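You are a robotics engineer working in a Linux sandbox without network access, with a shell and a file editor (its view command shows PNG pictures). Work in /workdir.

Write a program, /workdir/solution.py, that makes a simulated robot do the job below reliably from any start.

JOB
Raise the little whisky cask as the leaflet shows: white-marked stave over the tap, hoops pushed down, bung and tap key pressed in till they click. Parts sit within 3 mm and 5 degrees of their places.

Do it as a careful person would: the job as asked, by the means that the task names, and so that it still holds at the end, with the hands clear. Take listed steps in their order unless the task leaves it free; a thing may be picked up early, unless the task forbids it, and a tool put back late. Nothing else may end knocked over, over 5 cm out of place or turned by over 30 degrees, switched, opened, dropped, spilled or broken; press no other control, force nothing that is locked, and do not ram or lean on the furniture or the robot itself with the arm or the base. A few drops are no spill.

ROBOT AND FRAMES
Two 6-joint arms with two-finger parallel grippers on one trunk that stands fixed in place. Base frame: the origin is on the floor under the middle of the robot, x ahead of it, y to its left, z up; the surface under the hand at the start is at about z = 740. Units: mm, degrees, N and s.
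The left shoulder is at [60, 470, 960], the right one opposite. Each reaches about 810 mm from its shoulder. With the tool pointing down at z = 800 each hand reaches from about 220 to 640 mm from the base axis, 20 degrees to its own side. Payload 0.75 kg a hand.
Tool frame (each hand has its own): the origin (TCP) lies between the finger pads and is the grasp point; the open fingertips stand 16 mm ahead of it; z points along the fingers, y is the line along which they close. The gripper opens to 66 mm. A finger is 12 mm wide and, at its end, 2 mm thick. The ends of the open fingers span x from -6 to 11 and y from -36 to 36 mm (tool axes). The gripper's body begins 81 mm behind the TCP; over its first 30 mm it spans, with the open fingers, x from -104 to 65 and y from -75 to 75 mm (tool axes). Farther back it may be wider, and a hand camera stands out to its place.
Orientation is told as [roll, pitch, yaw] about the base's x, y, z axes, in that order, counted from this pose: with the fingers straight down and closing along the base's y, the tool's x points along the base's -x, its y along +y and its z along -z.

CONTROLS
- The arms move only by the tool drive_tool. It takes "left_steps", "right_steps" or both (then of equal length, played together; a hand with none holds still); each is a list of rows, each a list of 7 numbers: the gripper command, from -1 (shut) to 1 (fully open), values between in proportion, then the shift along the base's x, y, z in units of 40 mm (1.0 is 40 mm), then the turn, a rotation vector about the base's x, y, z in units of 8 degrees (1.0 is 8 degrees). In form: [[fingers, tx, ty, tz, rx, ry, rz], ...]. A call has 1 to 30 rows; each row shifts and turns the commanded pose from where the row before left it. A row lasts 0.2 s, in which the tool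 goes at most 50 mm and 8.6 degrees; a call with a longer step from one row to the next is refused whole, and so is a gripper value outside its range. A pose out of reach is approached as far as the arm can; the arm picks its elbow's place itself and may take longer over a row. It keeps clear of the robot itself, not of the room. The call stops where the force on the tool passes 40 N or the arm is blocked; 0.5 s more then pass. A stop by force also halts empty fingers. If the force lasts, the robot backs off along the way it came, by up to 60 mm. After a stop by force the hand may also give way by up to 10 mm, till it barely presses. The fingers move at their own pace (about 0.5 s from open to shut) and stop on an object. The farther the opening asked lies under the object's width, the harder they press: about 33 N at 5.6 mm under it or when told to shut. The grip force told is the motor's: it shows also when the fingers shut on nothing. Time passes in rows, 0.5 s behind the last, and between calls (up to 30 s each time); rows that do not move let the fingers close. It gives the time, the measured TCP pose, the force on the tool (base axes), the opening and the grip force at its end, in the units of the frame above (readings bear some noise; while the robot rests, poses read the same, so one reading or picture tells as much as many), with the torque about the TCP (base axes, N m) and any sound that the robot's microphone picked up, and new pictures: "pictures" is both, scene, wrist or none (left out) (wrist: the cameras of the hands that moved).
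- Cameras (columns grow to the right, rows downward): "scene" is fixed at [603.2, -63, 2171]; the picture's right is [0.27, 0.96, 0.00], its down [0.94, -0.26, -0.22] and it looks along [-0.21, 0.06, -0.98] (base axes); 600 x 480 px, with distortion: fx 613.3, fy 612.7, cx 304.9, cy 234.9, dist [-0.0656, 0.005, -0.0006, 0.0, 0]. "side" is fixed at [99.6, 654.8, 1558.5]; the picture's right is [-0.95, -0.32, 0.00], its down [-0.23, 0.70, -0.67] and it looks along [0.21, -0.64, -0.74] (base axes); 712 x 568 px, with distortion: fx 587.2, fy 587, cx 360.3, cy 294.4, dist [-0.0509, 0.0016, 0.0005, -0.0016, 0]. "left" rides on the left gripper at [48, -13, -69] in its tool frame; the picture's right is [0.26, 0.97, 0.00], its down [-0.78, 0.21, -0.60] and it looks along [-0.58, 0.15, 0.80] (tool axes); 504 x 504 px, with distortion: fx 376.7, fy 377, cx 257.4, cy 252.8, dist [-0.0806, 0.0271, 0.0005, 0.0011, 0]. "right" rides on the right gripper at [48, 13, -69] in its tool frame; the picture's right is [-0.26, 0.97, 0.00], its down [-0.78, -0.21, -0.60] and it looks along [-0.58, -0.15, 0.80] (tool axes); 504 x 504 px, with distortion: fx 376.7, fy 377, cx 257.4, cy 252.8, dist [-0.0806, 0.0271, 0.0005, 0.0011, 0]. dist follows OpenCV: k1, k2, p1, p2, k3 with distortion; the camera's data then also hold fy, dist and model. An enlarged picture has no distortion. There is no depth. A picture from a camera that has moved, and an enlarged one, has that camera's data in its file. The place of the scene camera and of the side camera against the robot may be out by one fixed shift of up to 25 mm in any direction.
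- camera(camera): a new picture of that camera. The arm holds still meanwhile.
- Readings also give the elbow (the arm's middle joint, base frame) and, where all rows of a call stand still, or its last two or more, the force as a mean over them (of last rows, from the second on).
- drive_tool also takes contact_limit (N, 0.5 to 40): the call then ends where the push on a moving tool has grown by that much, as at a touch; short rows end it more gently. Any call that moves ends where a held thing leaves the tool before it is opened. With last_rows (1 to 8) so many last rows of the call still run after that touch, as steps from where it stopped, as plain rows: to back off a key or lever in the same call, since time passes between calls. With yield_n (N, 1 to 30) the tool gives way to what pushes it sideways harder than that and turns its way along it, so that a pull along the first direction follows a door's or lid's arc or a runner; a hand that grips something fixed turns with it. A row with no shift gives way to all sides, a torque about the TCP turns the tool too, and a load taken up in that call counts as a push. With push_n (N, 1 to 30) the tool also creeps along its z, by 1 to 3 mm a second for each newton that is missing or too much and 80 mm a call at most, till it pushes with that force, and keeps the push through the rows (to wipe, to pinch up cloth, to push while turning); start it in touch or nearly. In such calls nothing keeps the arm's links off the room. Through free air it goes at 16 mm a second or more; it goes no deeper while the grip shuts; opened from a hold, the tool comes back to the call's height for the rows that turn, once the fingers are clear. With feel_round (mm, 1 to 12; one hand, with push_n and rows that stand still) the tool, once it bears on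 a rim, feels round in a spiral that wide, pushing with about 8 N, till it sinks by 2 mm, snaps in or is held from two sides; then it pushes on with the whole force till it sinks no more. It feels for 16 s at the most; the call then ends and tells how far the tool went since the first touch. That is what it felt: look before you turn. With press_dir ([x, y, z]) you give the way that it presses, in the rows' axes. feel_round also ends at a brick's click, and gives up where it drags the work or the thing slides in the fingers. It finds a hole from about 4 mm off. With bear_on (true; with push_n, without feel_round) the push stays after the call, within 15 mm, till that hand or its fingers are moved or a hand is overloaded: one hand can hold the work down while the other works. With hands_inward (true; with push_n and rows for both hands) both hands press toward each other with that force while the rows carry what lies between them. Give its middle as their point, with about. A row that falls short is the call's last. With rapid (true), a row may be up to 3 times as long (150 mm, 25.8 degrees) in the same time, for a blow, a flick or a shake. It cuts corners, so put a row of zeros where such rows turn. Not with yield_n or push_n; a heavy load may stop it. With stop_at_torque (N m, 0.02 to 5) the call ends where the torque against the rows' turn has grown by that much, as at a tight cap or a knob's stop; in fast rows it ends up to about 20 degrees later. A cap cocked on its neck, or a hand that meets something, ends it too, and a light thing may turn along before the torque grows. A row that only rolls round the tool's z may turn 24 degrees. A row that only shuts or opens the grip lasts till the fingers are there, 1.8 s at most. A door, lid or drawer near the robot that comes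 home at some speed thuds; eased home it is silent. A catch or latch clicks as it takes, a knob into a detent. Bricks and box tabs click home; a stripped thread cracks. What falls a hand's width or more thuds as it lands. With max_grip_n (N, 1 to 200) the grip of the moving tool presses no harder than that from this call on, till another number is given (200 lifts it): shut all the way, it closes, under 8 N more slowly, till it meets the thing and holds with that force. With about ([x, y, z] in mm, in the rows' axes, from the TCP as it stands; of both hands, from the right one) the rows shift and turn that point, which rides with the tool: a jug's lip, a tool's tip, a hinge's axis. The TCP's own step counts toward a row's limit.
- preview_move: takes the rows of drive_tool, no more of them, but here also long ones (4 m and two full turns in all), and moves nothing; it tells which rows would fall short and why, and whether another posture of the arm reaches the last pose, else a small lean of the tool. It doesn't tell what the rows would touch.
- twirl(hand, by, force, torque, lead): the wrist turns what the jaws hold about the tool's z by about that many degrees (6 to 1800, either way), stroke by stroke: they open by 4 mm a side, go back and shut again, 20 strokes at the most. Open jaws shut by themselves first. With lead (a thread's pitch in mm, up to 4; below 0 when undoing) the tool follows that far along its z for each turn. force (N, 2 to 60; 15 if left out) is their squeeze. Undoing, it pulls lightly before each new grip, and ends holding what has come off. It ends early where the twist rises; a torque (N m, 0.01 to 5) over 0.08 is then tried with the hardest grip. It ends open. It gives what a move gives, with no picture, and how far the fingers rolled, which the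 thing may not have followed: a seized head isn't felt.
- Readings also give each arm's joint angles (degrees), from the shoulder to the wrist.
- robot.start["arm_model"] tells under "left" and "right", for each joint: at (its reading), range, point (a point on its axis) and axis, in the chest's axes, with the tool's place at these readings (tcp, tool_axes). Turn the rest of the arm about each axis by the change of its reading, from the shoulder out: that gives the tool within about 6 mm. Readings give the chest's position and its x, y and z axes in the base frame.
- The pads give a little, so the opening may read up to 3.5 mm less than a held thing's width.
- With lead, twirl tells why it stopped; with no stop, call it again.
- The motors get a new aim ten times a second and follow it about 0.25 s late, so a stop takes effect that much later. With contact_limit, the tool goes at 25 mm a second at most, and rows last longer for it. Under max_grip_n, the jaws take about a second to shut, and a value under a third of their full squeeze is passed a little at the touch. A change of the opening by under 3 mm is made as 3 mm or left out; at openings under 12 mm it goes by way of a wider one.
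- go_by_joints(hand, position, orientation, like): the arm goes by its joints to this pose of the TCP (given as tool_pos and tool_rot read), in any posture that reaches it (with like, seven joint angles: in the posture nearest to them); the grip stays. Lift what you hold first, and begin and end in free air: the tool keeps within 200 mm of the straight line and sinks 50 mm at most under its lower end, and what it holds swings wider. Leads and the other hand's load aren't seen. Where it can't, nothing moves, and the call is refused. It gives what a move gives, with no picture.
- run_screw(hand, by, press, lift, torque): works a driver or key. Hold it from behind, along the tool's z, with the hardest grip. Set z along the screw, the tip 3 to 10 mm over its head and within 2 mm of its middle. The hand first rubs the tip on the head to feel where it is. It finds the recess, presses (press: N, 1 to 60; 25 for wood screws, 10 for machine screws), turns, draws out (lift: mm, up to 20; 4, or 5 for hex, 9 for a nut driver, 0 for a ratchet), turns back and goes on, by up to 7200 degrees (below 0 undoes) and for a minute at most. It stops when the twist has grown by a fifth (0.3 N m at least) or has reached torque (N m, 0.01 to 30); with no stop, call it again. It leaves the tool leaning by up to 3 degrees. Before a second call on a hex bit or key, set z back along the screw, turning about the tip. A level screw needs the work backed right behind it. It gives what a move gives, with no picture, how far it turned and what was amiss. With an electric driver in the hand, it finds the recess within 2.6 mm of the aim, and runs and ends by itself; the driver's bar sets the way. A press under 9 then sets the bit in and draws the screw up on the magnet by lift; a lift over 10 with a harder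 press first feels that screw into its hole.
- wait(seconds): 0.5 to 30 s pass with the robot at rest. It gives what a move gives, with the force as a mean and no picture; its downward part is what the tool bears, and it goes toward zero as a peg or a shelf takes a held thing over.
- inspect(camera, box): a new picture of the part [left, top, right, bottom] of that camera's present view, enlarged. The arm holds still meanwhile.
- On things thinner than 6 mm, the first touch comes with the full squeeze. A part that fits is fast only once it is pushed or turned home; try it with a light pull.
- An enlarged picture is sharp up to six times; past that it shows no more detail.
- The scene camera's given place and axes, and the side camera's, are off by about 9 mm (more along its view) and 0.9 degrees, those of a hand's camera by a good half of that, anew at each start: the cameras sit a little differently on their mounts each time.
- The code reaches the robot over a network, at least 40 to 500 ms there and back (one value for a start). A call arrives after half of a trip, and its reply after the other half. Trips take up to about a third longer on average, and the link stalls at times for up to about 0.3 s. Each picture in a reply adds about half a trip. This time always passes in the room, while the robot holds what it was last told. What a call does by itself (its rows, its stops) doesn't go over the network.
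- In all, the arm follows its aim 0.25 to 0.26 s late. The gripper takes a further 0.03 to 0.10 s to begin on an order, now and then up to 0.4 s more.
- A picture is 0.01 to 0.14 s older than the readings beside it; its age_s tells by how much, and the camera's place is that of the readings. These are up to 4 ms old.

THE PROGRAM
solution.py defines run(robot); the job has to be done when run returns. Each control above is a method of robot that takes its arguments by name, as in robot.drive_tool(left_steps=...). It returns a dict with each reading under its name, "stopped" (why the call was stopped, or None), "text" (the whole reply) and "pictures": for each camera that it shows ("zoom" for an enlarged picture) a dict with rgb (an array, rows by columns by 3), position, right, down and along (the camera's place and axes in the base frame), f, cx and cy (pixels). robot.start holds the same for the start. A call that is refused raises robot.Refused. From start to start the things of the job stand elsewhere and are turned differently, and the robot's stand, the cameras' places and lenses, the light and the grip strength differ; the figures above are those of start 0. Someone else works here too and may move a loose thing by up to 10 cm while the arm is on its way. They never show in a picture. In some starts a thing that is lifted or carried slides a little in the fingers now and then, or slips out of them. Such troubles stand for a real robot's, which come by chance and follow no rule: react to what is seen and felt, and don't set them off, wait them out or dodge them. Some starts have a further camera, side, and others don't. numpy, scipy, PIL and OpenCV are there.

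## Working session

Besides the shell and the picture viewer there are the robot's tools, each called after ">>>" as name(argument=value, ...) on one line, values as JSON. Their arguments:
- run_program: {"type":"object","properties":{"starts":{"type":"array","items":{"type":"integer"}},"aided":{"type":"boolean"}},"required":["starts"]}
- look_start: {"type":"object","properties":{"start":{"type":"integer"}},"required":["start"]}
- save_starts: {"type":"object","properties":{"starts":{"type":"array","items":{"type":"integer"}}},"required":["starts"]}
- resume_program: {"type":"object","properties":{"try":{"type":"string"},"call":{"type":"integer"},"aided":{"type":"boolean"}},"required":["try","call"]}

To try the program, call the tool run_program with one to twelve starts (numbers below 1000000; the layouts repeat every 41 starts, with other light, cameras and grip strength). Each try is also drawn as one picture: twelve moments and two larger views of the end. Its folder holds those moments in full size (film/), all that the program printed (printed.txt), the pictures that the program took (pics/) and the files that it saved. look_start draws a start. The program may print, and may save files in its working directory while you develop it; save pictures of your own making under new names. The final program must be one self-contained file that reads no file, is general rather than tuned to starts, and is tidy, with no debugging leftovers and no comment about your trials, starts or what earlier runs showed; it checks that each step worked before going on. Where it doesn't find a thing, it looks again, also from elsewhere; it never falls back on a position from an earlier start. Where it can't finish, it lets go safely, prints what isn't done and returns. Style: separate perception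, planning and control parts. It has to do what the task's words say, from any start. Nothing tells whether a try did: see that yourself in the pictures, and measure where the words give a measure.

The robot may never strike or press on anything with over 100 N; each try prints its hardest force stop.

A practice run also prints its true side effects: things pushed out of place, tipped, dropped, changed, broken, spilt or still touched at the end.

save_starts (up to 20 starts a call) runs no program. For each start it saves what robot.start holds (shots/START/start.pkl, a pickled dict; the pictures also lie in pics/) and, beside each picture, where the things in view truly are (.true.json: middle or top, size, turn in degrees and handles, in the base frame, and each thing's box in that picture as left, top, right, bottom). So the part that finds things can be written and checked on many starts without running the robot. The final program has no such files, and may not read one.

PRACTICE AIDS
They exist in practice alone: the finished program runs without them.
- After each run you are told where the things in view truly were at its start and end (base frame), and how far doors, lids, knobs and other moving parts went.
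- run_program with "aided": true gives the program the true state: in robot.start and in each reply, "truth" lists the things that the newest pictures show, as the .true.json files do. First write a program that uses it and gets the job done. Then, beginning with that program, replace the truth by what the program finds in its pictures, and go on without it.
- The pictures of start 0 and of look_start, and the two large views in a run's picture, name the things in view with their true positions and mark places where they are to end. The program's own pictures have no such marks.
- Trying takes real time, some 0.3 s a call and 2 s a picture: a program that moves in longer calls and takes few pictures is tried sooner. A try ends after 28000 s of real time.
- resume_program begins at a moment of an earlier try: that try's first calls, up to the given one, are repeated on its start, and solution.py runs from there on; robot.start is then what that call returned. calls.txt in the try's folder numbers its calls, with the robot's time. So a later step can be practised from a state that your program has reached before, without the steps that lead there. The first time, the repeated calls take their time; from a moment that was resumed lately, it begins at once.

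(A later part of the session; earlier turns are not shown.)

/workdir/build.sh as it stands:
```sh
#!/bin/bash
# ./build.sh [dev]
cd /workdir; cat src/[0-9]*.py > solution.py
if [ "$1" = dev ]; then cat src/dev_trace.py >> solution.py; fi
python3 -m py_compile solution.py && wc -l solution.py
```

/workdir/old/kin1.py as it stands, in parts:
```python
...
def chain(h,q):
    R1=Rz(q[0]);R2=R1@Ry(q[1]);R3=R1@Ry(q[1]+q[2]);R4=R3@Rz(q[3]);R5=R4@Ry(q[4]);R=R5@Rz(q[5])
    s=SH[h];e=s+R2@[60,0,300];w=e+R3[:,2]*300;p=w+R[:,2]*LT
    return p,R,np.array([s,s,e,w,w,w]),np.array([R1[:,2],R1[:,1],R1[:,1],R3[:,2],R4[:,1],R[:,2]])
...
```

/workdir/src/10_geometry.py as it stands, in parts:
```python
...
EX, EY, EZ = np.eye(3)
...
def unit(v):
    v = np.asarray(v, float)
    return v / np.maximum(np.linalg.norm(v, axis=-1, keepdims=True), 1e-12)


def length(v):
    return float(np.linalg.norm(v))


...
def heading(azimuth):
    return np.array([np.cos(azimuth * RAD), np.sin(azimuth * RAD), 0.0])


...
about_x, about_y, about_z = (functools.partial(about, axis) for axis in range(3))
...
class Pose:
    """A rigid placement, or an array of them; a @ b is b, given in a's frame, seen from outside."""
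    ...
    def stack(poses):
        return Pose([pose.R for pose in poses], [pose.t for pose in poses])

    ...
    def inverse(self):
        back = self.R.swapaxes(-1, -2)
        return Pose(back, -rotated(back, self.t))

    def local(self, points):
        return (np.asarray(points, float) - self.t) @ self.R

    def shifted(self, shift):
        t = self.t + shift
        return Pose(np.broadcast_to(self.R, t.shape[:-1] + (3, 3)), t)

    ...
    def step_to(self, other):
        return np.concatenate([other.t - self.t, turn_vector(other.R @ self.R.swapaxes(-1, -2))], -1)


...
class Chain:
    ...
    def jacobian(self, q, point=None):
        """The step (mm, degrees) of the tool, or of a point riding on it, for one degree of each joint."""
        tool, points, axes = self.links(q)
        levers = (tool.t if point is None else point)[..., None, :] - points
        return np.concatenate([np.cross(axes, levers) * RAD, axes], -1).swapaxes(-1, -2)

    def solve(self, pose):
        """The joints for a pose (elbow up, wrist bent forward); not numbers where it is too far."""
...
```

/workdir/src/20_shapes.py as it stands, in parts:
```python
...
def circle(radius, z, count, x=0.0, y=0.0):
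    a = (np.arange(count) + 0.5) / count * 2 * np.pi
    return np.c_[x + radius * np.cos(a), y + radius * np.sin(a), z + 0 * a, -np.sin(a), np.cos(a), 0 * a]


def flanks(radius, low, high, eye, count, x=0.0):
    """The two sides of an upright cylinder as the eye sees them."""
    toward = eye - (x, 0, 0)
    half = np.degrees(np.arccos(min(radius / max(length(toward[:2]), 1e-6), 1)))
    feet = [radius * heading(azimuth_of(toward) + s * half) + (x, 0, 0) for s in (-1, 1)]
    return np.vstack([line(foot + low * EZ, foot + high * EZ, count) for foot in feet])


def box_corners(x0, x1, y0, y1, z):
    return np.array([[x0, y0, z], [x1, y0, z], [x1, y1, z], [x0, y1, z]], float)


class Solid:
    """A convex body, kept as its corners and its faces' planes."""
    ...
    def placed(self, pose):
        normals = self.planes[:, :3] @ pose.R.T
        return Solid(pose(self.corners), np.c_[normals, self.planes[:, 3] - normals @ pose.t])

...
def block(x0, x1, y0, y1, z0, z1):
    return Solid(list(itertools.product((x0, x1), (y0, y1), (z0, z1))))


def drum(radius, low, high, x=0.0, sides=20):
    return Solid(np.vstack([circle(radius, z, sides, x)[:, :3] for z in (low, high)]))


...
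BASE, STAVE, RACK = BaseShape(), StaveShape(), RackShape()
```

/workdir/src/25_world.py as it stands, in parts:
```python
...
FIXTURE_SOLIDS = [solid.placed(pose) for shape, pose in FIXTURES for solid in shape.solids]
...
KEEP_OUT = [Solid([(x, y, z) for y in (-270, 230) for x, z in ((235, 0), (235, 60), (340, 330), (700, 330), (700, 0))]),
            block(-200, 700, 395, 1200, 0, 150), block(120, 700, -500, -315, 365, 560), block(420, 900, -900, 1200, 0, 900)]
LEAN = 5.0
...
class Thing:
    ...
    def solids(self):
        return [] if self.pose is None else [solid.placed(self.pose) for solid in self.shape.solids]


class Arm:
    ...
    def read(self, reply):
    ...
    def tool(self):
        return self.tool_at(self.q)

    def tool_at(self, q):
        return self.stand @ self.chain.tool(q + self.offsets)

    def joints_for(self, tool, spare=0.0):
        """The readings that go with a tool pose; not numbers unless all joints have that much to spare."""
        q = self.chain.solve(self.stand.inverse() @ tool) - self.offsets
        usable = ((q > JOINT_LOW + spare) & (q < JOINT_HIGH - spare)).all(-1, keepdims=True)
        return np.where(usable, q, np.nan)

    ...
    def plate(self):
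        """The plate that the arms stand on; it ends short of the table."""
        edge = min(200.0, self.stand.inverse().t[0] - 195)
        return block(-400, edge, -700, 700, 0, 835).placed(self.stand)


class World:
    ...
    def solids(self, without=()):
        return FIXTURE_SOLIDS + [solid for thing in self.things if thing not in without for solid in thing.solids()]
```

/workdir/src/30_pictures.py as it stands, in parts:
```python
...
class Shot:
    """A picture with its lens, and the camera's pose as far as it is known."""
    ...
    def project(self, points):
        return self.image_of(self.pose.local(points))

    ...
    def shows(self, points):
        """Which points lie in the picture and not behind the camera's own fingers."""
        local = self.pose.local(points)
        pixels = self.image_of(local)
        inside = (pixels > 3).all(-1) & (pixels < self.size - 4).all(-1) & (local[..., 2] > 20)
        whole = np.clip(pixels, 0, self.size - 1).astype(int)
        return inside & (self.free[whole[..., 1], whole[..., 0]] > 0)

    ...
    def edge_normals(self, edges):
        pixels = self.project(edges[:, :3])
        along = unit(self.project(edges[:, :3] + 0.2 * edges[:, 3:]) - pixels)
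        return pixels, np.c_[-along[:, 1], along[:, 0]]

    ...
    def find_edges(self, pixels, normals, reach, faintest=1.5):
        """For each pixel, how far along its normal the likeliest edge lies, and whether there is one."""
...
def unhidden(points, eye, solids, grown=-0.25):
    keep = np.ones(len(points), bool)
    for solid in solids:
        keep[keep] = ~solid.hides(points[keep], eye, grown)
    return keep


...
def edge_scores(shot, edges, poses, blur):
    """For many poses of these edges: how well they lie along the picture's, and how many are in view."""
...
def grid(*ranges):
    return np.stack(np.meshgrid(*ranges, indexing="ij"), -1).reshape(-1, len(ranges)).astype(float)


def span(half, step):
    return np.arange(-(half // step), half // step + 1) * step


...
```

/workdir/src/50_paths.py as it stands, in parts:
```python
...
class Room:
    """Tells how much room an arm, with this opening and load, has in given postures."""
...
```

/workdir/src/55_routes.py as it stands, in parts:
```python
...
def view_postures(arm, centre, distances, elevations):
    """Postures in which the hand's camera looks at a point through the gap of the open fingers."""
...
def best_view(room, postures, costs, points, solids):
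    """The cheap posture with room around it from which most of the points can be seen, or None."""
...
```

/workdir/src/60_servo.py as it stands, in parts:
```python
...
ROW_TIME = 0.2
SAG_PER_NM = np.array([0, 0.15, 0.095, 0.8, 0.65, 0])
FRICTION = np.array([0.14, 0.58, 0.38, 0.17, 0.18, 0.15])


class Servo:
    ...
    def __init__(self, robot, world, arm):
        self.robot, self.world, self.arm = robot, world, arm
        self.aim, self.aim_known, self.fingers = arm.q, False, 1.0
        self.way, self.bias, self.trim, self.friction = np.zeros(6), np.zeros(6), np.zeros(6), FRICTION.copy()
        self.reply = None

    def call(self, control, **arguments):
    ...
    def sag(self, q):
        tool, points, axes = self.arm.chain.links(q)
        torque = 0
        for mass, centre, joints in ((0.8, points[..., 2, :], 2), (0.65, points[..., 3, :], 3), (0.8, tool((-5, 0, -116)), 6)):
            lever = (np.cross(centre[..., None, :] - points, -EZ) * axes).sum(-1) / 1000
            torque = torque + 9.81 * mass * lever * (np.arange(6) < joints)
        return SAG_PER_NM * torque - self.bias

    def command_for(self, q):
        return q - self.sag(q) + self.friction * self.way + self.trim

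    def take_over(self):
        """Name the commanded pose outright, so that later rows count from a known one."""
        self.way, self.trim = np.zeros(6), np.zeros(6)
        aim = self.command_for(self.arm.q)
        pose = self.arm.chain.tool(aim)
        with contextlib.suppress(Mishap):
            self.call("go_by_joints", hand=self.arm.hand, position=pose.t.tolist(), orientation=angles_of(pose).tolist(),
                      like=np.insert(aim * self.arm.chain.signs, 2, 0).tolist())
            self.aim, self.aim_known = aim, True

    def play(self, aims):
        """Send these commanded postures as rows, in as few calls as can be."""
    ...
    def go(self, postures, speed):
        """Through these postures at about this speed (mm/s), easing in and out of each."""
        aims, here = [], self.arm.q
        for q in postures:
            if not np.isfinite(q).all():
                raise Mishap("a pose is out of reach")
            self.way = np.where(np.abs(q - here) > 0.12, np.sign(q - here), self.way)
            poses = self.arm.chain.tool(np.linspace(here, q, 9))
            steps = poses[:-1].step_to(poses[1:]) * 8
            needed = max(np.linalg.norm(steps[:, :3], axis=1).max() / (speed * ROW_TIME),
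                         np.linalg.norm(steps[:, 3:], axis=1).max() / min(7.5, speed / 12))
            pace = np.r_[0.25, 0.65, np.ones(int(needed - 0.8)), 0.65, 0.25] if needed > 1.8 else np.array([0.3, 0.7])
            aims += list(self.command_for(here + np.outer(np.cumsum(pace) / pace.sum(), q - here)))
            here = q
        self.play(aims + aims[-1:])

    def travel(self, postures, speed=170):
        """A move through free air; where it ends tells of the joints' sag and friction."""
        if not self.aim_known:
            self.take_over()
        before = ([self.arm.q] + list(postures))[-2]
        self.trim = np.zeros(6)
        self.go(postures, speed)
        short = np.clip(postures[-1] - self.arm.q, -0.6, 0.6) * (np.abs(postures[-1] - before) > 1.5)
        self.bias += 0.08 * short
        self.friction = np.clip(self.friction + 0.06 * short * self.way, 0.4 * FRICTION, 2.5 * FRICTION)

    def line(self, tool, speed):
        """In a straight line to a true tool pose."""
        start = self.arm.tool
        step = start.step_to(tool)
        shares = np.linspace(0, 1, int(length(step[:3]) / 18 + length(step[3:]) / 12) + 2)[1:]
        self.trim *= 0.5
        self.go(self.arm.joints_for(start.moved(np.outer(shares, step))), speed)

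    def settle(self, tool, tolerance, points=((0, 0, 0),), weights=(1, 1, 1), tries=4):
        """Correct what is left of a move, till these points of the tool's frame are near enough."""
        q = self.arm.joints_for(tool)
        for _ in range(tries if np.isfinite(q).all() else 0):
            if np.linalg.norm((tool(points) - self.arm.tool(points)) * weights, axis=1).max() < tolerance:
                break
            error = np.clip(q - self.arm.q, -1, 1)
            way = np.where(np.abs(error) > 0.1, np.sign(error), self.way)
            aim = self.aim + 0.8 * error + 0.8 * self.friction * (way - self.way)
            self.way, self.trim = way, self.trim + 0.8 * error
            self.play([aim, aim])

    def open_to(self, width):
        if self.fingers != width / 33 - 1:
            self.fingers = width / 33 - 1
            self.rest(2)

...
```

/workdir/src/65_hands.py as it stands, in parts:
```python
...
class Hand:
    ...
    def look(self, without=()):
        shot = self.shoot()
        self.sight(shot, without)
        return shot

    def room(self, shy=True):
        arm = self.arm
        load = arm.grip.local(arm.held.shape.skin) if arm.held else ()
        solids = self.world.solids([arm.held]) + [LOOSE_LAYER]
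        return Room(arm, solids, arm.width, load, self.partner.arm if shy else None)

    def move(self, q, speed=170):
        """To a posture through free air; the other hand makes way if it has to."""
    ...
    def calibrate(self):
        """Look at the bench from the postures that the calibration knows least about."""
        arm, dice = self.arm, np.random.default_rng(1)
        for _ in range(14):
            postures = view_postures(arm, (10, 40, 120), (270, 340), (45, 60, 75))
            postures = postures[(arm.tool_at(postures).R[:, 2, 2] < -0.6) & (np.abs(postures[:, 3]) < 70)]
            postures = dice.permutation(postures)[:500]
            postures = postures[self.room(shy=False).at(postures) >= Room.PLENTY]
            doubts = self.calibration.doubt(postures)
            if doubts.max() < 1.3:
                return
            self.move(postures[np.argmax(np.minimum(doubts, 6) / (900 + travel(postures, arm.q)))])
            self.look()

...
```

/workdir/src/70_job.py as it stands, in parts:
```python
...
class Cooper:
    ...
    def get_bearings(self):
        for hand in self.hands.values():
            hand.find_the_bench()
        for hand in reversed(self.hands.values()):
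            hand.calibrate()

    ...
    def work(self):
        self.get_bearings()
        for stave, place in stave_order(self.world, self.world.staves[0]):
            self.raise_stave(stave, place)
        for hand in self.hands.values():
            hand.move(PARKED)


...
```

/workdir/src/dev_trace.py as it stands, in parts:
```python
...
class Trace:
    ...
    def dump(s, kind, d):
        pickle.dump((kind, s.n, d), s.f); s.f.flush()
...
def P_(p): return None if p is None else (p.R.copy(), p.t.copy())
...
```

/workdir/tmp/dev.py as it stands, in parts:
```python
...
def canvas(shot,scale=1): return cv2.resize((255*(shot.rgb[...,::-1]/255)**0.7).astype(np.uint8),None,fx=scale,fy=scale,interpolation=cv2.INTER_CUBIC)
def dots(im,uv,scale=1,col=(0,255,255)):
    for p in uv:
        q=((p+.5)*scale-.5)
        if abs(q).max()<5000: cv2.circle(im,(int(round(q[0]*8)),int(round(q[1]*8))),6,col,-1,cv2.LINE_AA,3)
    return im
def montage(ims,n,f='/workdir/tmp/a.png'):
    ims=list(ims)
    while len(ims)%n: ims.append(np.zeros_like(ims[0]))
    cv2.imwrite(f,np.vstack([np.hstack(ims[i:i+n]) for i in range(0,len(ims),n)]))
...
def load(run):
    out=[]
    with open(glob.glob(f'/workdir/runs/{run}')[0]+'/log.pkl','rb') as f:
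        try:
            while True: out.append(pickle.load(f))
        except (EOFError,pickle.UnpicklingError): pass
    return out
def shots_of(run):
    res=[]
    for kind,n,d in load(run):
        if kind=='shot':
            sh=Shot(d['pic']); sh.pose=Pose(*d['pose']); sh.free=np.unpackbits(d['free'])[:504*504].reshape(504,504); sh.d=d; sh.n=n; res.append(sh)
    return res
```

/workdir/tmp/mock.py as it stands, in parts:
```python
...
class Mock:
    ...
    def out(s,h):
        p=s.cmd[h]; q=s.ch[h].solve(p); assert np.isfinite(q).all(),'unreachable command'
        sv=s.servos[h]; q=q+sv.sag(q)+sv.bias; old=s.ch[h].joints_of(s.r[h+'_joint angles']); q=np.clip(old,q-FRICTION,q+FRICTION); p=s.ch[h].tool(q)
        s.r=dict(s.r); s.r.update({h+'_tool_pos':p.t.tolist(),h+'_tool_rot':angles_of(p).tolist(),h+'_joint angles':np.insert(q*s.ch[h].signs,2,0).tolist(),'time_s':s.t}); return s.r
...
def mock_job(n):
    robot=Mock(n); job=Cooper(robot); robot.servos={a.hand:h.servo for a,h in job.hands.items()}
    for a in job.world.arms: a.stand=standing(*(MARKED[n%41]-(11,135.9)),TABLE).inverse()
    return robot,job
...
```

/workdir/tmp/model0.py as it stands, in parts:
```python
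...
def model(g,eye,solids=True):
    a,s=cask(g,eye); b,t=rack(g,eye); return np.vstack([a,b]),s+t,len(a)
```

```bash
cd /workdir; python3 - <<'E'
p='/workdir/src/60_servo.py'; s=open(p).read()
s=s.replace('''SAG_PER_NM = np.array([0, 0.15, 0.095, 0.8, 0.65, 0])
FRICTION = np.array([0.14, 0.58, 0.38, 0.17, 0.18, 0.15])
''','''SAG_PER_NM = np.array([0.15, 0.135, 0.11, 0.6, 0.55, 0.6])
FRICTION = np.array([0.17, 0.23, 0.24, 0.14, 0.15, 0.16])
FRICTION_PER_SAG = 0.44
MM_PER_DEGREE = np.array([1, 1, 1, 4, 4, 4.0])
''')
s=s.replace('''        self.way, self.bias, self.trim, self.friction = np.zeros(6), np.zeros(6), np.zeros(6), FRICTION.copy()
''','''        self.way, self.trim = np.zeros(6), np.zeros(6)
''')
s=s.replace("return SAG_PER_NM * torque - self.bias","return SAG_PER_NM * torque")
s=s.replace('''        return q - self.sag(q) + self.friction * self.way + self.trim
''','''        return q - self.sag(q) + self.friction(q) * self.way + self.trim
''')
s=s.replace('''    def command_for(self, q):''','''    def friction(self, q):
        return FRICTION + FRICTION_PER_SAG * np.abs(self.sag(q))

    def command_for(self, q):''')
a=s.index('    def travel(self'); b=s.index('    def line(self')
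s=s[:a]+'''    def travel(self, postures, speed=170):
        self.trim = np.zeros(6)
        self.go(postures, speed)

'''+s[b:]
s=s.replace('''        aims, here = [], self.arm.q
''','''        if not self.aim_known:
            self.take_over()
        aims, here = [], self.arm.q
''')
a=s.index('    def settle(self'); b=s.index('    def open_to(self')
s=s[:a]+'''    def settle(self, tool, tolerance, points=((0, 0, 0),), weights=(1, 1, 0.5), tries=4):
        """Correct what is left of a move, till these points of the tool's frame are near enough."""
        for _ in range(tries):
            if np.linalg.norm((tool(points) - self.arm.tool(points)) * weights, axis=1).max() < tolerance:
                break
            J = self.arm.jacobian() * MM_PER_DEGREE[:, None]
            miss = self.arm.tool.step_to(tool) * MM_PER_DEGREE
            error = 0.8 * np.linalg.solve(J.T @ J + np.eye(6), J.T @ miss * min(1, 6 / length(miss)))
            way = np.where(np.abs(error) > 0.08, np.sign(error), self.way)
            aim = self.aim + error + 0.85 * self.friction(self.arm.q) * (way - self.way)
            self.way, self.trim = way, self.trim + error
            self.play([aim, aim])

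'''+s[b:]
open(p,'w').write(s)
p='/workdir/src/25_world.py'; s=open(p).read()
s=s.replace('''    def joints_for(self''','''    def jacobian(self):
        return np.kron(np.eye(2), self.stand.R) @ self.chain.jacobian(self.q + self.offsets)

    def joints_for(self''')
s=s.replace("block(-200, 700, 395, 1200, 0, 150)","block(-160, 700, 395, 1200, 0, 150)")
open(p,'w').write(s)
p='/workdir/src/65_hands.py'; s=open(p).read()
s=s.replace(">= Room.PLENTY]","> 30]")
open(p,'w').write(s)
E
cat >> tmp/dev.py <<'E'
def topview(shots,z=5,box=(-230,280,-400,400),res=1.0):
    xs=np.arange(box[1],box[0],-res); ys=np.arange(box[3],box[2],-res); P=grid(xs,ys,[z]); best=np.zeros(len(P)); out=np.zeros((len(P),3),np.uint8)
    for sh in shots:
        ok=sh.shows(P); sol=FIXTURE_SOLIDS+[STAVE.solids[0].placed(Pose(*p)) for n,p,_ in sh.d['things'] if n=='stave' and p]
        ok[ok]=unhidden(P[ok],sh.pose.t,[s for s in sol]); d=P-sh.pose.t; w=ok*(-d[:,2])/np.linalg.norm(d,axis=1)**3; take=w>best
        uv=np.round(sh.project(P[take])).astype(int); out[take]=canvas(sh)[uv[:,1],uv[:,0]]; best[take]=w[take]
    return out.reshape(len(xs),len(ys),3)
E
cat > tmp/v1.py <<'E'
exec(open('/workdir/tmp/dev.py').read())
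montage([topview([s for s in shots_of(r) if s.d['ok']][:16],res=1.6) for r in ('012_start2','012_start8','012_start10')],3)
E
timeout 300 python3 tmp/v1.py
```

```text
(no output)
```

View /workdir/tmp/a.png

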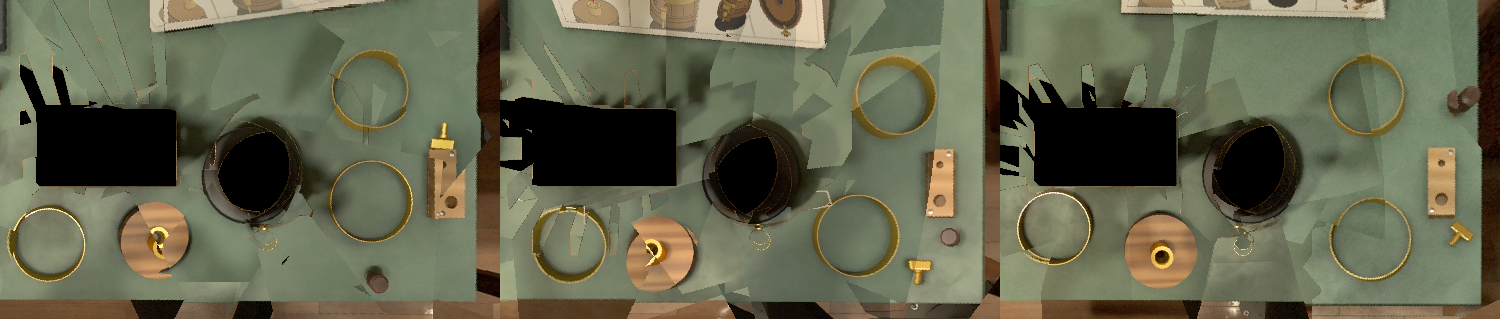

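```bash
cd /workdir; cat > src/dev_extra.py <<'E'
def _work(self):
    self.get_bearings(); L,R=self.hands.values(); y0=-L.arm.stand.t[1]
    if y0<50: T=dict(key=(61,-309,5,45),bung=(-160,-198,15,40),block=(-12,-300,15,75),large=(-41,-188,7,85),medium=(132,-190,7,80),tap=(-89,0,85,30),lid=(-101,157,17,75),small=(-107,323,7,80))
    else: T=dict(key=(-152,-270,5,45),bung=(-99,-318,15,40),block=(-12,-300,15,75),large=(-95,-164,7,85),medium=(121,-225,7,80),tap=(-89,0,85,30),lid=(-127,143,17,75),small=(-106,288,7,80))
    for name,(x,y,z,r) in T.items():
        h=L if y>=0 else R; c=np.array([x,y,z],float); seen=[]
        for el in ((10,20,30),(20,30,40),(45,55),(75,85)):
            try:
                P=view_postures(h.arm,c,(170,220,280),el); eyes=(h.arm.tool_at(P)@h.arm.mount).t; d=unit(eyes-c)
                costs=travel(P,h.arm.q)*.3+1500*d[:,2]*(len(seen)==0)+sum(600*(d@s) for s in seen)+np.linalg.norm(eyes-c,axis=1)*2
                q=best_view(h.room(False),P,costs,c+circle(r*.7,0,12)[:,:3],self.world.solids()+[h.arm.plate()])
                if q is None: note('no view',name,el); continue
                h.move(q); sh=h.look(); seen.append(unit(sh.pose.t-c)); told=Shot(sh.pic).pose
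                p=sh.project(c[None])[0]; k=max(42,r*377/length(sh.pose.t-c)); box=np.clip([p[0]-k,p[1]-k,p[0]+k,p[1]+k],0,503).astype(int).tolist()
                h.servo.call('inspect',camera=h.arm.hand,box=box); pic=h.servo.reply['pictures']['zoom']
                TR.dump('zoom',dict(name=name,pic=pic,pose=P_(sh.pose@told.inverse()@Shot(pic).pose),c=c))
            except Mishap as e: note('MISHAP',name,e)
Cooper.work=_work
E
./build.sh dev; cat > tmp/m2.py <<'E'
exec(open('/workdir/tmp/mock.py').read().split("if __name__")[0])
robot,job=mock_job(2)
robot.inspect=lambda **k: dict(robot.r,pictures=dict(zoom=robot.r['pictures']['left']))
note=print; P_=lambda p:p
class TR: dump=staticmethod(lambda k,d:print(d['name'],np.round(d['pose'].t-d['c'])))
Shot.pic=robot.r['pictures']['left']
exec(open('/workdir/src/dev_extra.py').read()); job.work(); print(robot.t)
E
sed -i 's/q=q+sv.sag(q)+sv.bias;/q=q+sv.sag(q);/; s/q-FRICTION,q+FRICTION/q-sv.friction(q),q+sv.friction(q)/' tmp/mock.py; timeout 200 python3 tmp/m2.py | tr '\n' ' '
```

```text
1507 solution.py
no view key (10, 20, 30) key [-186. -156.  140.] key [ 78. 135. 156.] key [ 41. -15. 164.] bung [ 202. -169.   96.] bung [-37. 211. 180.] bung [-22. 124. 180.] bung [ -8. -43. 164.] block [  46. -259.   96.] block [-33. 188. 110.] block [-17.  96. 139.] block [  8. -43. 164.] no view large (10, 20, 30) large [  42. -239.  140.] large [-17.  96. 139.] large [ -8.  43. 164.] medium [-243.   -0.  140.] medium [  84. -146.  141.] medium [-17.  96. 139.] medium [ 34.  28. 164.] tap [-48. 272.  49.] tap [-100.  -84.  109.] tap [ -60. -104.  120.] tap [ 41.  15. 164.] no view lid (10, 20, 30) no view lid (20, 30, 40) lid [-119. -100.  156.] lid [ 22.  38. 164.] no view small (10, 20, 30) no view small (20, 30, 40) small [  27.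 -153.  156.] small [  3.  15. 169.] 206.39999999999785 
```

>>> run_program(starts=[2,8], aided=true)

```text
start 2: the program ran to its end; ended at 187 s after 106 calls; force stops 0; side effects: none; picture: runs/013_start2/film.png
truly, at the start (base frame, mm): marked tap stave middle [411.0, 130.0, 815.0], turned 0.0 degrees; oak stave middle [475.0, 315.0, 815.0], turned 0.0 degrees; oak stave middle [475.0, 278.0, 815.0], turned 0.0 degrees; oak stave middle [475.0, 241.0, 815.0], turned 0.0 degrees; oak stave middle [475.0, 204.0, 815.0], turned 0.0 degrees; oak stave middle [475.0, 167.0, 815.0], turned 0.0 degrees; oak stave middle [475.0, 130.0, 815.0], turned 0.0 degrees; oak stave middle [411.0, 315.0, 815.0], turned 0.0 degrees; oak stave middle [411.0, 278.0, 815.0], turned 0.0 degrees; oak stave middle [411.0, 241.0, 815.0], turned 0.0 degrees; oak stave middle [411.0, 204.0, 815.0], turned 0.0 degrees; oak stave middle [411.0, 167.0, 815.0], turned 0.0 degrees; large hoop middle [359.0, -194.0, 747.0], turned 78.0 degrees; medium hoop middle [532.0, -196.0, 747.0], turned 21.0 degrees; small hoop middle [293.0, 317.0, 747.0], turned 0.0 degrees; cask lid middle [299.0, 151.0, 757.0], turned 95.0 degrees
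truly, at the end (base frame, mm): marked tap stave middle [411.0, 130.0, 815.0], turned 0.0 degrees; oak stave middle [475.0, 315.0, 815.0], turned 0.0 degrees; oak stave middle [475.0, 278.0, 815.0], turned 0.0 degrees; oak stave middle [475.0, 241.0, 815.0], turned 0.0 degrees; oak stave middle [475.0, 204.0, 815.0], turned 0.0 degrees; oak stave middle [475.0, 167.0, 815.0], turned 0.0 degrees; oak stave middle [475.0, 130.0, 815.0], turned 0.0 degrees; oak stave middle [411.0, 315.0, 815.0], turned 0.0 degrees; oak stave middle [411.0, 278.0, 815.0], turned 0.0 degrees; oak stave middle [411.0, 241.0, 815.0], turned 0.0 degrees; oak stave middle [411.0, 204.0, 815.0], turned 0.0 degrees; oak stave middle [411.0, 167.0, 815.0], turned 0.0 degrees; large hoop middle [359.0, -194.0, 747.0], turned 78.0 degrees; medium hoop middle [532.0, -196.0, 747.0], turned 21.0 degrees; small hoop middle [293.0, 317.0, 747.0], turned 0.0 degrees; cask lid middle [299.0, 151.0, 757.0], turned 95.0 degrees
calls 106 sim 186.8 real 157

start 8: the program ran to its end; ended at 213 s after 113 calls; force stops 0; side effects: none; picture: runs/013_start8/film.png
truly, at the start (base frame, mm): marked tap stave middle [411.0, 330.0, 815.0], turned 0.0 degrees; oak stave middle [475.0, 515.0, 815.0], turned 0.0 degrees; oak stave middle [475.0, 478.0, 815.0], turned 0.0 degrees; oak stave middle [475.0, 441.0, 815.0], turned 0.0 degrees; oak stave middle [475.0, 404.0, 815.0], turned 0.0 degrees; oak stave middle [475.0, 367.0, 815.0], turned 0.0 degrees; oak stave middle [475.0, 330.0, 815.0], turned 0.0 degrees; oak stave middle [411.0, 515.0, 815.0], turned 0.0 degrees; oak stave middle [411.0, 478.0, 815.0], turned 0.0 degrees; oak stave middle [411.0, 441.0, 815.0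], turned 0.0 degrees; oak stave middle [411.0, 404.0, 815.0], turned 0.0 degrees; oak stave middle [411.0, 367.0, 815.0], turned 0.0 degrees; large hoop middle [305.0, 30.0, 747.0], turned 90.0 degrees; medium hoop middle [521.0, -31.0, 747.0], turned 79.0 degrees; small hoop middle [294.0, 482.0, 747.0], turned 93.0 degrees; cask lid middle [273.0, 337.0, 757.0], turned 94.0 degrees
truly, at the end (base frame, mm): marked tap stave middle [411.0, 330.0, 815.0], turned 0.0 degrees; oak stave middle [475.0, 515.0, 815.0], turned 0.0 degrees; oak stave middle [475.0, 478.0, 815.0], turned 0.0 degrees; oak stave middle [475.0, 441.0, 815.0], turned 0.0 degrees; oak stave middle [475.0, 404.0, 815.0], turned 0.0 degrees; oak stave middle [475.0, 367.0, 815.0], turned 0.0 degrees; oak stave middle [475.0, 330.0, 815.0], turned 0.0 degrees; oak stave middle [411.0, 515.0, 815.0], turned 0.0 degrees; oak stave middle [411.0, 478.0, 815.0], turned 0.0 degrees; oak stave middle [411.0, 441.0, 815.0], turned 0.0 degrees; oak stave middle [411.0, 404.0, 815.0], turned 0.0 degrees; oak stave middle [411.0, 367.0, 815.0], turned 0.0 degrees; large hoop middle [305.0, 30.0, 747.0], turned 90.0 degrees; medium hoop middle [521.0, -31.0, 747.0], turned 79.0 degrees; small hoop middle [294.0, 482.0, 747.0], turned 93.0 degrees; cask lid middle [273.0, 337.0, 757.0], turned 94.0 degrees
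calls 113 sim 212.0 real 171
```

```bash
cd /workdir; cat >> tmp/dev.py <<'E'
def zooms_of(run):
    res=collections.defaultdict(list)
    for kind,n,d in load(run):
        if kind=='zoom': sh=Shot(d['pic']); sh.pose=Pose(*d['pose']); sh.d=d; res[d['name']].append(sh)
    return res
def small(im,k): return cv2.resize(im,(k,k),interpolation=cv2.INTER_AREA)
E
cat > tmp/v2.py <<'E'
exec(open('/workdir/tmp/dev.py').read())
ims=[]
for name in ('key','bung','lid'):
  for r in ('013_start2','013_start8'):
    Z=zooms_of(r)
    for sh in Z[name]: ims.append(small(canvas(sh),200)); print(name,sh.size,(sh.pose.t-sh.d['c']).round(),end=' ')
montage(ims,7)
E
timeout 300 python3 tmp/v2.py; grep -h "MISHAP\|False" runs/013*/log.txt | wc -l
```

```text
key [504 504] [-186. -158.  139.] key [504 504] [ 81. 133. 157.] key [504 504] [ 41. -17. 166.] key [504 504] [  42. -238.  140.] key [504 504] [ 22. 125. 182.] key [504 504] [-41.  14. 162.] bung [504 504] [179. -68. 109.] bung [504 504] [-111.  184.  180.] bung [504 504] [ -27. -155.  157.] bung [504 504] [ -7.  44. 164.] bung [504 504] [ 132. -227.   96.] bung [504 504] [-85. 147. 142.] bung [504 504] [-77. 135. 154.] bung [504 504] [ 23. -38. 162.] lid [504 504] [ -78. -134.  157.] lid [504 504] [  9.  43. 165.] lid [504 504] [ -78. -134.  156.] lid [504 504] [ 22.  39. 164.] 31
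```

View /workdir/tmp/a.png

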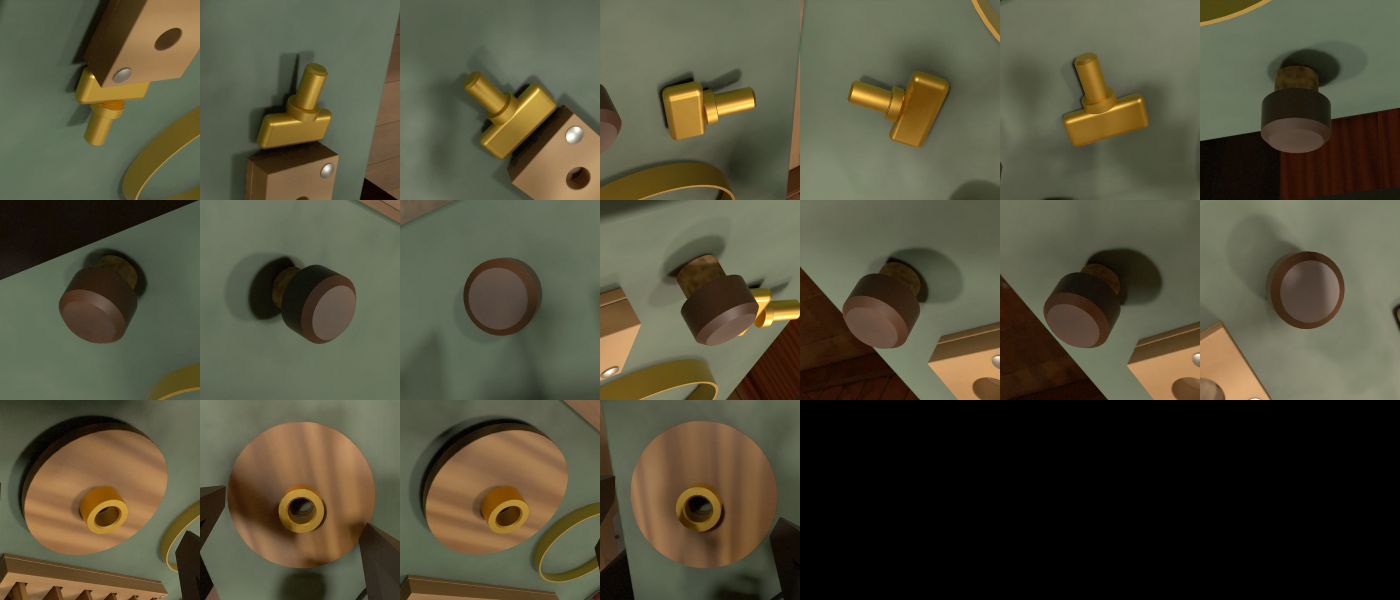

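```bash
cd /workdir; cat >> tmp/dev.py <<'E'
def pfit(shots,model,p0,reaches=(14,10,7,5,4,3,3),sd=3,slack=.4,show=True):
    """model(p,eye)->visible edges (bench frame); each view may shift a bit"""
    p=np.r_[p0,np.zeros(3*len(shots))].astype(float); n=len(p0); prior=np.r_[np.broadcast_to(1/np.array(sd,float),n),np.full(3*len(shots),3/slack)]; q0=p.copy()
    for reach in reaches:
        rows=[];rhs=[]
        for i,sh in enumerate(shots):
            def f(p): e,_=model(p[:n],sh); e=e.copy(); e[:,:3]+=p[n+3*i:n+3*i+3]; return e
            e=f(p); vis=model(p[:n],sh)[1]&sh.shows(e[:,:3]); px,nr=sh.edge_normals(e); off,found=sh.find_edges(px,nr,reach,1.0); ok=vis&found
            J=np.stack([((sh.project(f(p+.01*d)[:,:3])-px)*nr).sum(1)*100 if k<n or 0<=k-n-3*i<3 else np.zeros(len(e)) for k,d in enumerate(np.eye(len(p)))],1)
            rows.append(J[ok]); rhs.append(off[ok])
        J=np.vstack(rows); b=np.concatenate(rhs); d=np.zeros(len(p))
        for sc in (reach,reach/2,reach/3,reach/4):
            w=1/(1+((b-J@d)/sc)**2)**2; d=np.linalg.solve(J.T@(J*w[:,None])+np.diag(prior**2),J.T@(w*b)-prior**2*(p-q0))
        p+=d
    ims=[]
    for i,sh in enumerate(shots):
        e,vis=model(p[:n],sh); ims.append(dots(canvas(sh),sh.project(e[vis,:3]+p[n+3*i:n+3*i+3])))
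    if show: print(p[:n].round(2),'support',(np.abs(b-J@d)<1.5).mean().round(2),'shifts',np.linalg.norm(p[n:].reshape(-1,3),axis=1).round(1))
    return p[:n],ims
def lathe_model(rings,solids,x,y,sh,sides=()):
    eye=sh.pose.t-(x,y,0); e=np.vstack([circle(r,z,48) for r,z in rings]+[flanks(r,a,b,eye,6) for r,a,b in sides]); vis=unhidden(e[:,:3],eye,solids); e[:,:2]+=(x,y); return e,vis
E
cat > tmp/v3.py <<'E'
exec(open('/workdir/tmp/dev.py').read())
ims=[]
for r in ('013_start2','013_start8'):
    Z=zooms_of(r); S=Z['bung']; c=S[0].d['c']
    G=grid(span(14,1),span(14,1),span(10,1))+(c[0],c[1],36); e=np.vstack([circle(11,0,30),circle(14,-3,30)])
    sc=sum(edge_scores(sh,e,Pose().shifted(G),4)[0] for sh in S); g=G[sc.argmax()]; print(g)
    def m(p,sh):
        x,y,top,rt,R,zc,zb,rs=p
        return lathe_model([(rt,top),(R,zc),(R,zb)],[drum(R,zb,zc),Solid(np.vstack([circle(R,zc,20),circle(rt,top,20)])[:,:3])],x,y,sh,[(R,zb,zc),(rs,3,zb)])
    p,im=pfit(S,m,[*g,11,14,g[2]-3,g[2]-18,8.5]); ims+=im[:3]
montage([small(i[60:460,50:450],400) for i in ims],3)
E
timeout 500 python3 tmp/v3.py
```

```text
[-162. -195.   31.]
[-162.23 -194.69   30.85   10.98   13.96   27.81   15.14    8.99] support 0.97 shifts [0.2 0.2 0.  0.2]
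[-102. -322.   32.]
[-101.63 -322.86   31.42   10.95   13.92   28.37   15.7     8.99] support 0.95 shifts [0.4 0.2 0.2 0.3]
```

View /workdir/tmp/a.png

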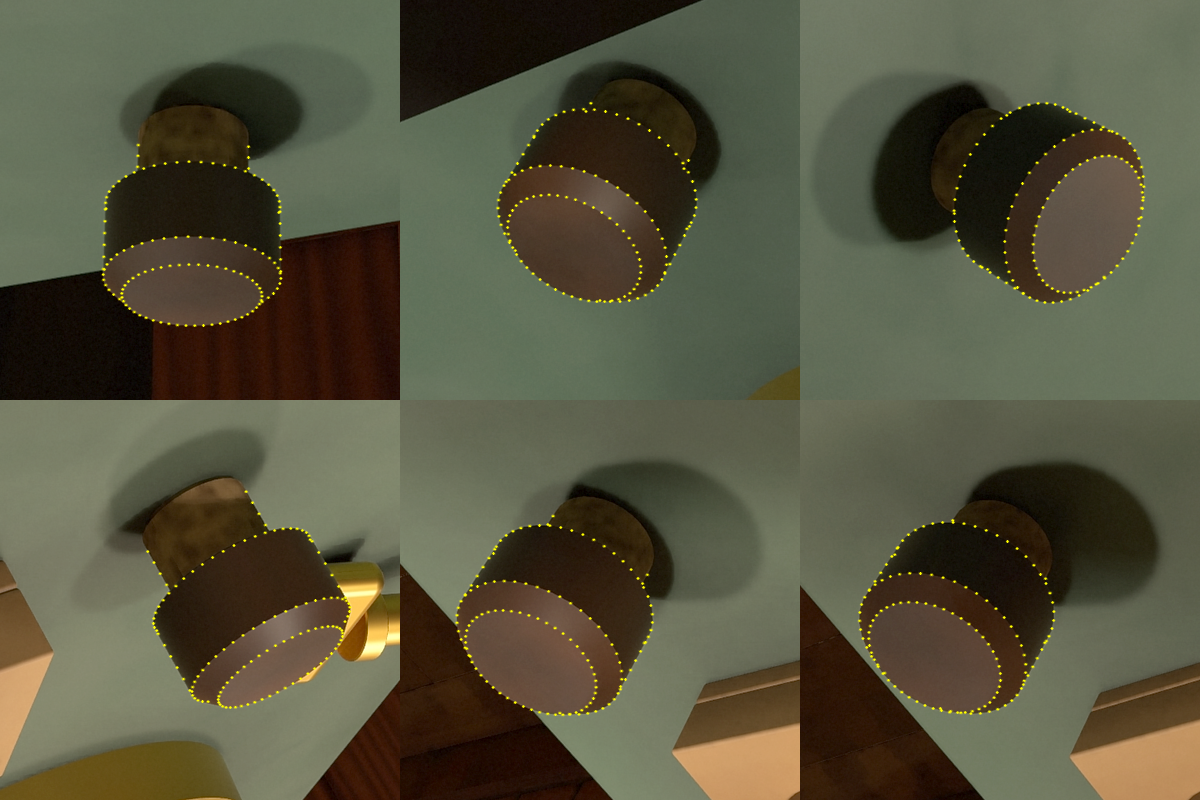

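```bash
cd /workdir; cat > tmp/v4.py <<'E'
exec(open('/workdir/tmp/dev.py').read())
ims=[]
for r in ('013_start2','013_start8'):
    Z=zooms_of(r); S=Z['lid']; c=S[0].d['c']
    def m(p,sh):
        x,y,R,zt,zb,rc,zc,ri=p
        return lathe_model([(R,zt),(R,zb),(rc,zc),(ri,zc),(rc,zt)],[drum(R,zb,zt,sides=48),drum(rc,zt,zc)],x,y,sh,[(rc,zt,zc)])
    print('lid'); p,im=pfit(S,m,[c[0],c[1],56,18,10,15.5,34,9.5]); ims+=im[:2*(r[-1]=='2')]
    for name,R in (('large',65.5),('medium',62),('small',58.5)):
        S=Z[name]; c=S[0].d['c']
        def m(p,sh):
            x,y,ot,it,ob,ib,zt,zb=p; a=np.linspace(0,10,2)
            piece=Solid([rr*heading(k)+z*EZ for k in a for rr,z in ((ot,zt),(it,zt),(ob,zb),(ib,zb))])
            return lathe_model([(ot,zt),(it,zt),(ob,zb),(ib,zb)],[piece.placed(Pose(about_z(10*k))) for k in range(36)],x,y,sh)
        print(name,len(S)); p,im=pfit(S,m,[c[0],c[1],R-.7,R-3.2,R,R-2.5,14,0],reaches=(5,4,4,3,3,3)); ims+=im[:1*(r[-1]=='2' and name=='large')]
Z=zooms_of('013_start2'); ims+=[canvas(Z['tap'][0]),canvas(Z['tap'][2]),canvas(Z['block'][2])]
montage([small(i,450) for i in ims],3)
E
timeout 570 python3 tmp/v4.py
```

```text
lid
[-100.97  155.52   55.77   18.71    8.95   15.76   34.55    9.28] support 0.89 shifts [0.1 0.1]
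large 2
[ -40.95 -189.3    63.67   61.83   64.76   63.24   14.64    0.56] support 0.98 shifts [0.1 0.1]
medium 4
[ 131.8  -191.56   60.09   58.28   61.24   59.6    14.61    0.59] support 0.97 shifts [0.4 0.2 0.2 0.2]
small 2
[-106.66  322.76   57.08   55.31   58.13   56.96   13.44   -1.04] support 0.81 shifts [0. 0.]
lid
[-126.85  142.12   55.85   18.51    8.7    15.8    34.16    9.31] support 0.92 shifts [0.3 0.3]
large 4
[ -95.34 -165.28   63.68   61.9    64.83   63.23   14.37    0.36] support 0.95 shifts [0.3 0.2 0.3 0.3]
medium 4
[ 120.69 -226.31   60.16   58.38   61.3    59.7    14.2     0.18] support 0.97 shifts [0.2 0.3 0.4 0.1]
small 2
[-106.42  286.88   56.71   54.91   57.85   56.2    14.51    0.55] support 0.99 shifts [0.1 0.1]
```

View /workdir/tmp/a.png

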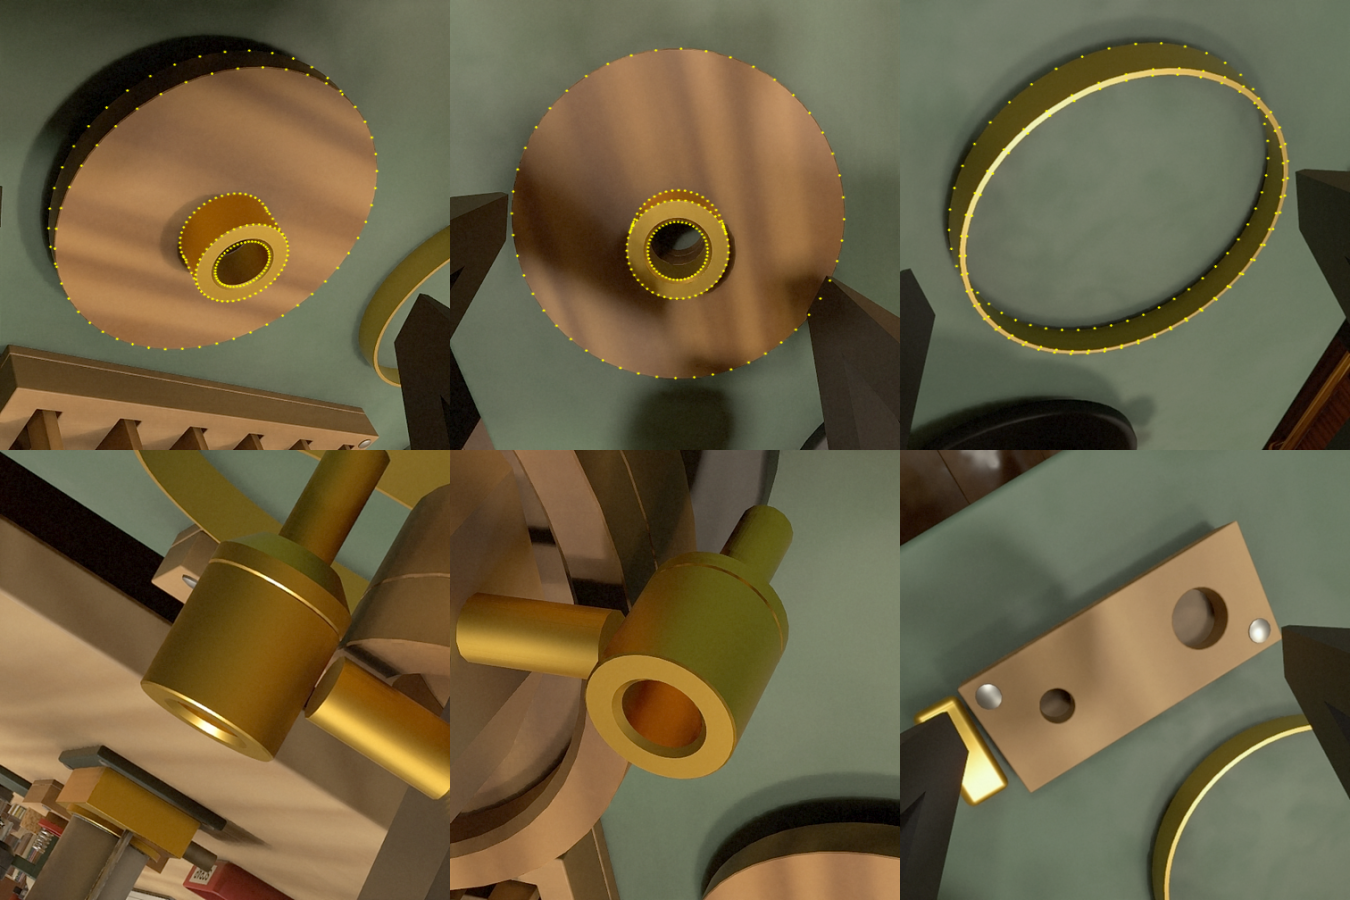

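```bash
cd /workdir; cat > tmp/v5.py <<'E'
exec(open('/workdir/tmp/dev.py').read())
ims=[]
def keyedges(p,eye):
    L,rs,rf,zf,W,T,top=p   # origin at the shank's tip, z toward the paddle
    r=2.0; e=[circle(rs-1,0,16),circle(rs,1.2,20),circle(rf,L,24),circle(rf,zf,24),flanks(rs,2,L,eye,8),flanks(rf,L,zf,eye,2)]
    lo=np.array([-W+r,-T+r,zf+r]); hi=np.array([W-r,T-r,top-r]); vis=[np.ones(sum(map(len,e)),bool)]
    for ax in range(3):
        for i,j in itertools.product((0,1),(0,1)):
            a=lo.copy(); b,c=(ax+1)%3,(ax+2)%3; a[b]=(lo,hi)[i][b]; a[c]=(lo,hi)[j][c]; z=a.copy(); z[ax]=hi[ax]
            n=unit(np.cross(np.eye(3)[ax],eye-a)); n*=np.sign(n[b]*(2*i-1)+n[c]*(2*j-1)); e.append(line(a+r*n,z+r*n,8)); vis.append(np.full(8,n[b]*(2*i-1)>=0 and n[c]*(2*j-1)>=0))
    e=np.vstack(e); return e,np.concatenate(vis)&unhidden(e[:,:3],eye,[drum(rs,1,L),drum(rf,L,zf),block(-W+.6,W-.6,-T+.6,T-.6,zf+.6,top-.6)])
for r,yaw0 in (('013_start2',0),('013_start8',180)):
    Z=zooms_of(r); S=Z['key'][r[-1]=='2':]; c=S[0].d['c']; p0=[18,5,7.5,22,18,5,38]
    def pose(x,y,z,yaw,pitch,roll): return Pose(about_z(yaw)@about_y(pitch)@about_x(roll)@np.array([[0,0,-1],[-1,0,0],[0,1,0.]]),np.stack([x,y,z],-1))@Pose(t=(0,0,-22))
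    G=grid(span(12,1)+c[0],span(12,1)+c[1],[7],span(20,4)+yaw0,[0],[0]); sc=0
    for sh in S:
        e,v=keyedges(p0,pose(*G[len(G)//2]).local(sh.pose.t)); sc=sc+edge_scores(sh,e[v],pose(*G.T),4)[0]
    g=G[sc.argmax()]; print(g)
    def m(p,sh):
        P=pose(*p[:6]); e,v=keyedges([p[6],p[7],p[8],p[9],*p[10:]],P.local(sh.pose.t)); return np.c_[P(e[:,:3]),e[:,3:]@P.R.T],v
    p,im=pfit(S,m,[*g,*p0],sd=[3,3,2,8,10,10,2,1,1,2,2,2,3]); ims+=im
    S=Z['block']
    def m(p,sh):
        x0,x1,y0,y1,h,xa,ya,ra,xb,yb,rb=p; C=box_corners(x0,x1,y0,y1,h)
        e=np.vstack([line(a,b,20) for a,b in zip(C,np.roll(C,1,0))]+[circle(ra,h,24,xa,ya),circle(rb,h,16,xb,yb)]); return e,np.ones(len(e),bool)
    p0=np.array([-52,52,-21,21,0,-30,0,10,30,0,6.]); G=grid(span(12,1)-12,span(12,1)-300,np.arange(8,30)); g=G[sum(edge_scores(sh,m(p0,sh)[0],Pose().shifted(G),3)[0] for sh in S).argmax()]
    p,im=pfit(S,m,p0+[g[0],g[0],g[1],g[1],g[2],g[0],g[1],0,g[0],g[1],0])
ims.append(im[1])
montage([small(i[70:430,70:430],360) for i in ims],3)
E
timeout 570 python3 tmp/v5.py; ls runs/012_start2/film | tail -4; python3 -c "
import cv2; im=cv2.imread('/workdir/runs/012_start2/film.png'); print(im.shape); h=im.shape[0]; cv2.imwrite('/workdir/tmp/b.png',im[-620:])"
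```

```text
[  57. -307.    7.   -4.    0.    0.]
[  56.63 -307.2     5.86   -3.41   -1.88   -1.46   16.92    5.08    7.63   21.96   18.72    3.24   37.56] support 0.73 shifts [0.2 0.2]
[ -67.31   36.39 -326.56 -284.86   17.51  -43.4  -305.75    9.89   12.5  -305.67    5.83] support 0.99 shifts [0.1 0.1 0.1]
[-151. -270.    7.  176.    0.    0.]
[-151.64 -269.98    7.29  176.62   -7.12    0.25   17.73    4.98    7.78   22.22   18.16    3.68   38.6 ] support 0.72 shifts [0.1 0.2 0.2]
[ -67.51   36.09 -326.37 -284.61   17.55  -43.63 -305.55    9.91   12.29 -305.43    5.81] support 1.0 shifts [0.2 0.1 0.1 0.1]
08_305s.png
09_390s.png
10_510s.png
11_616s.png
(1000, 1280, 3)
```

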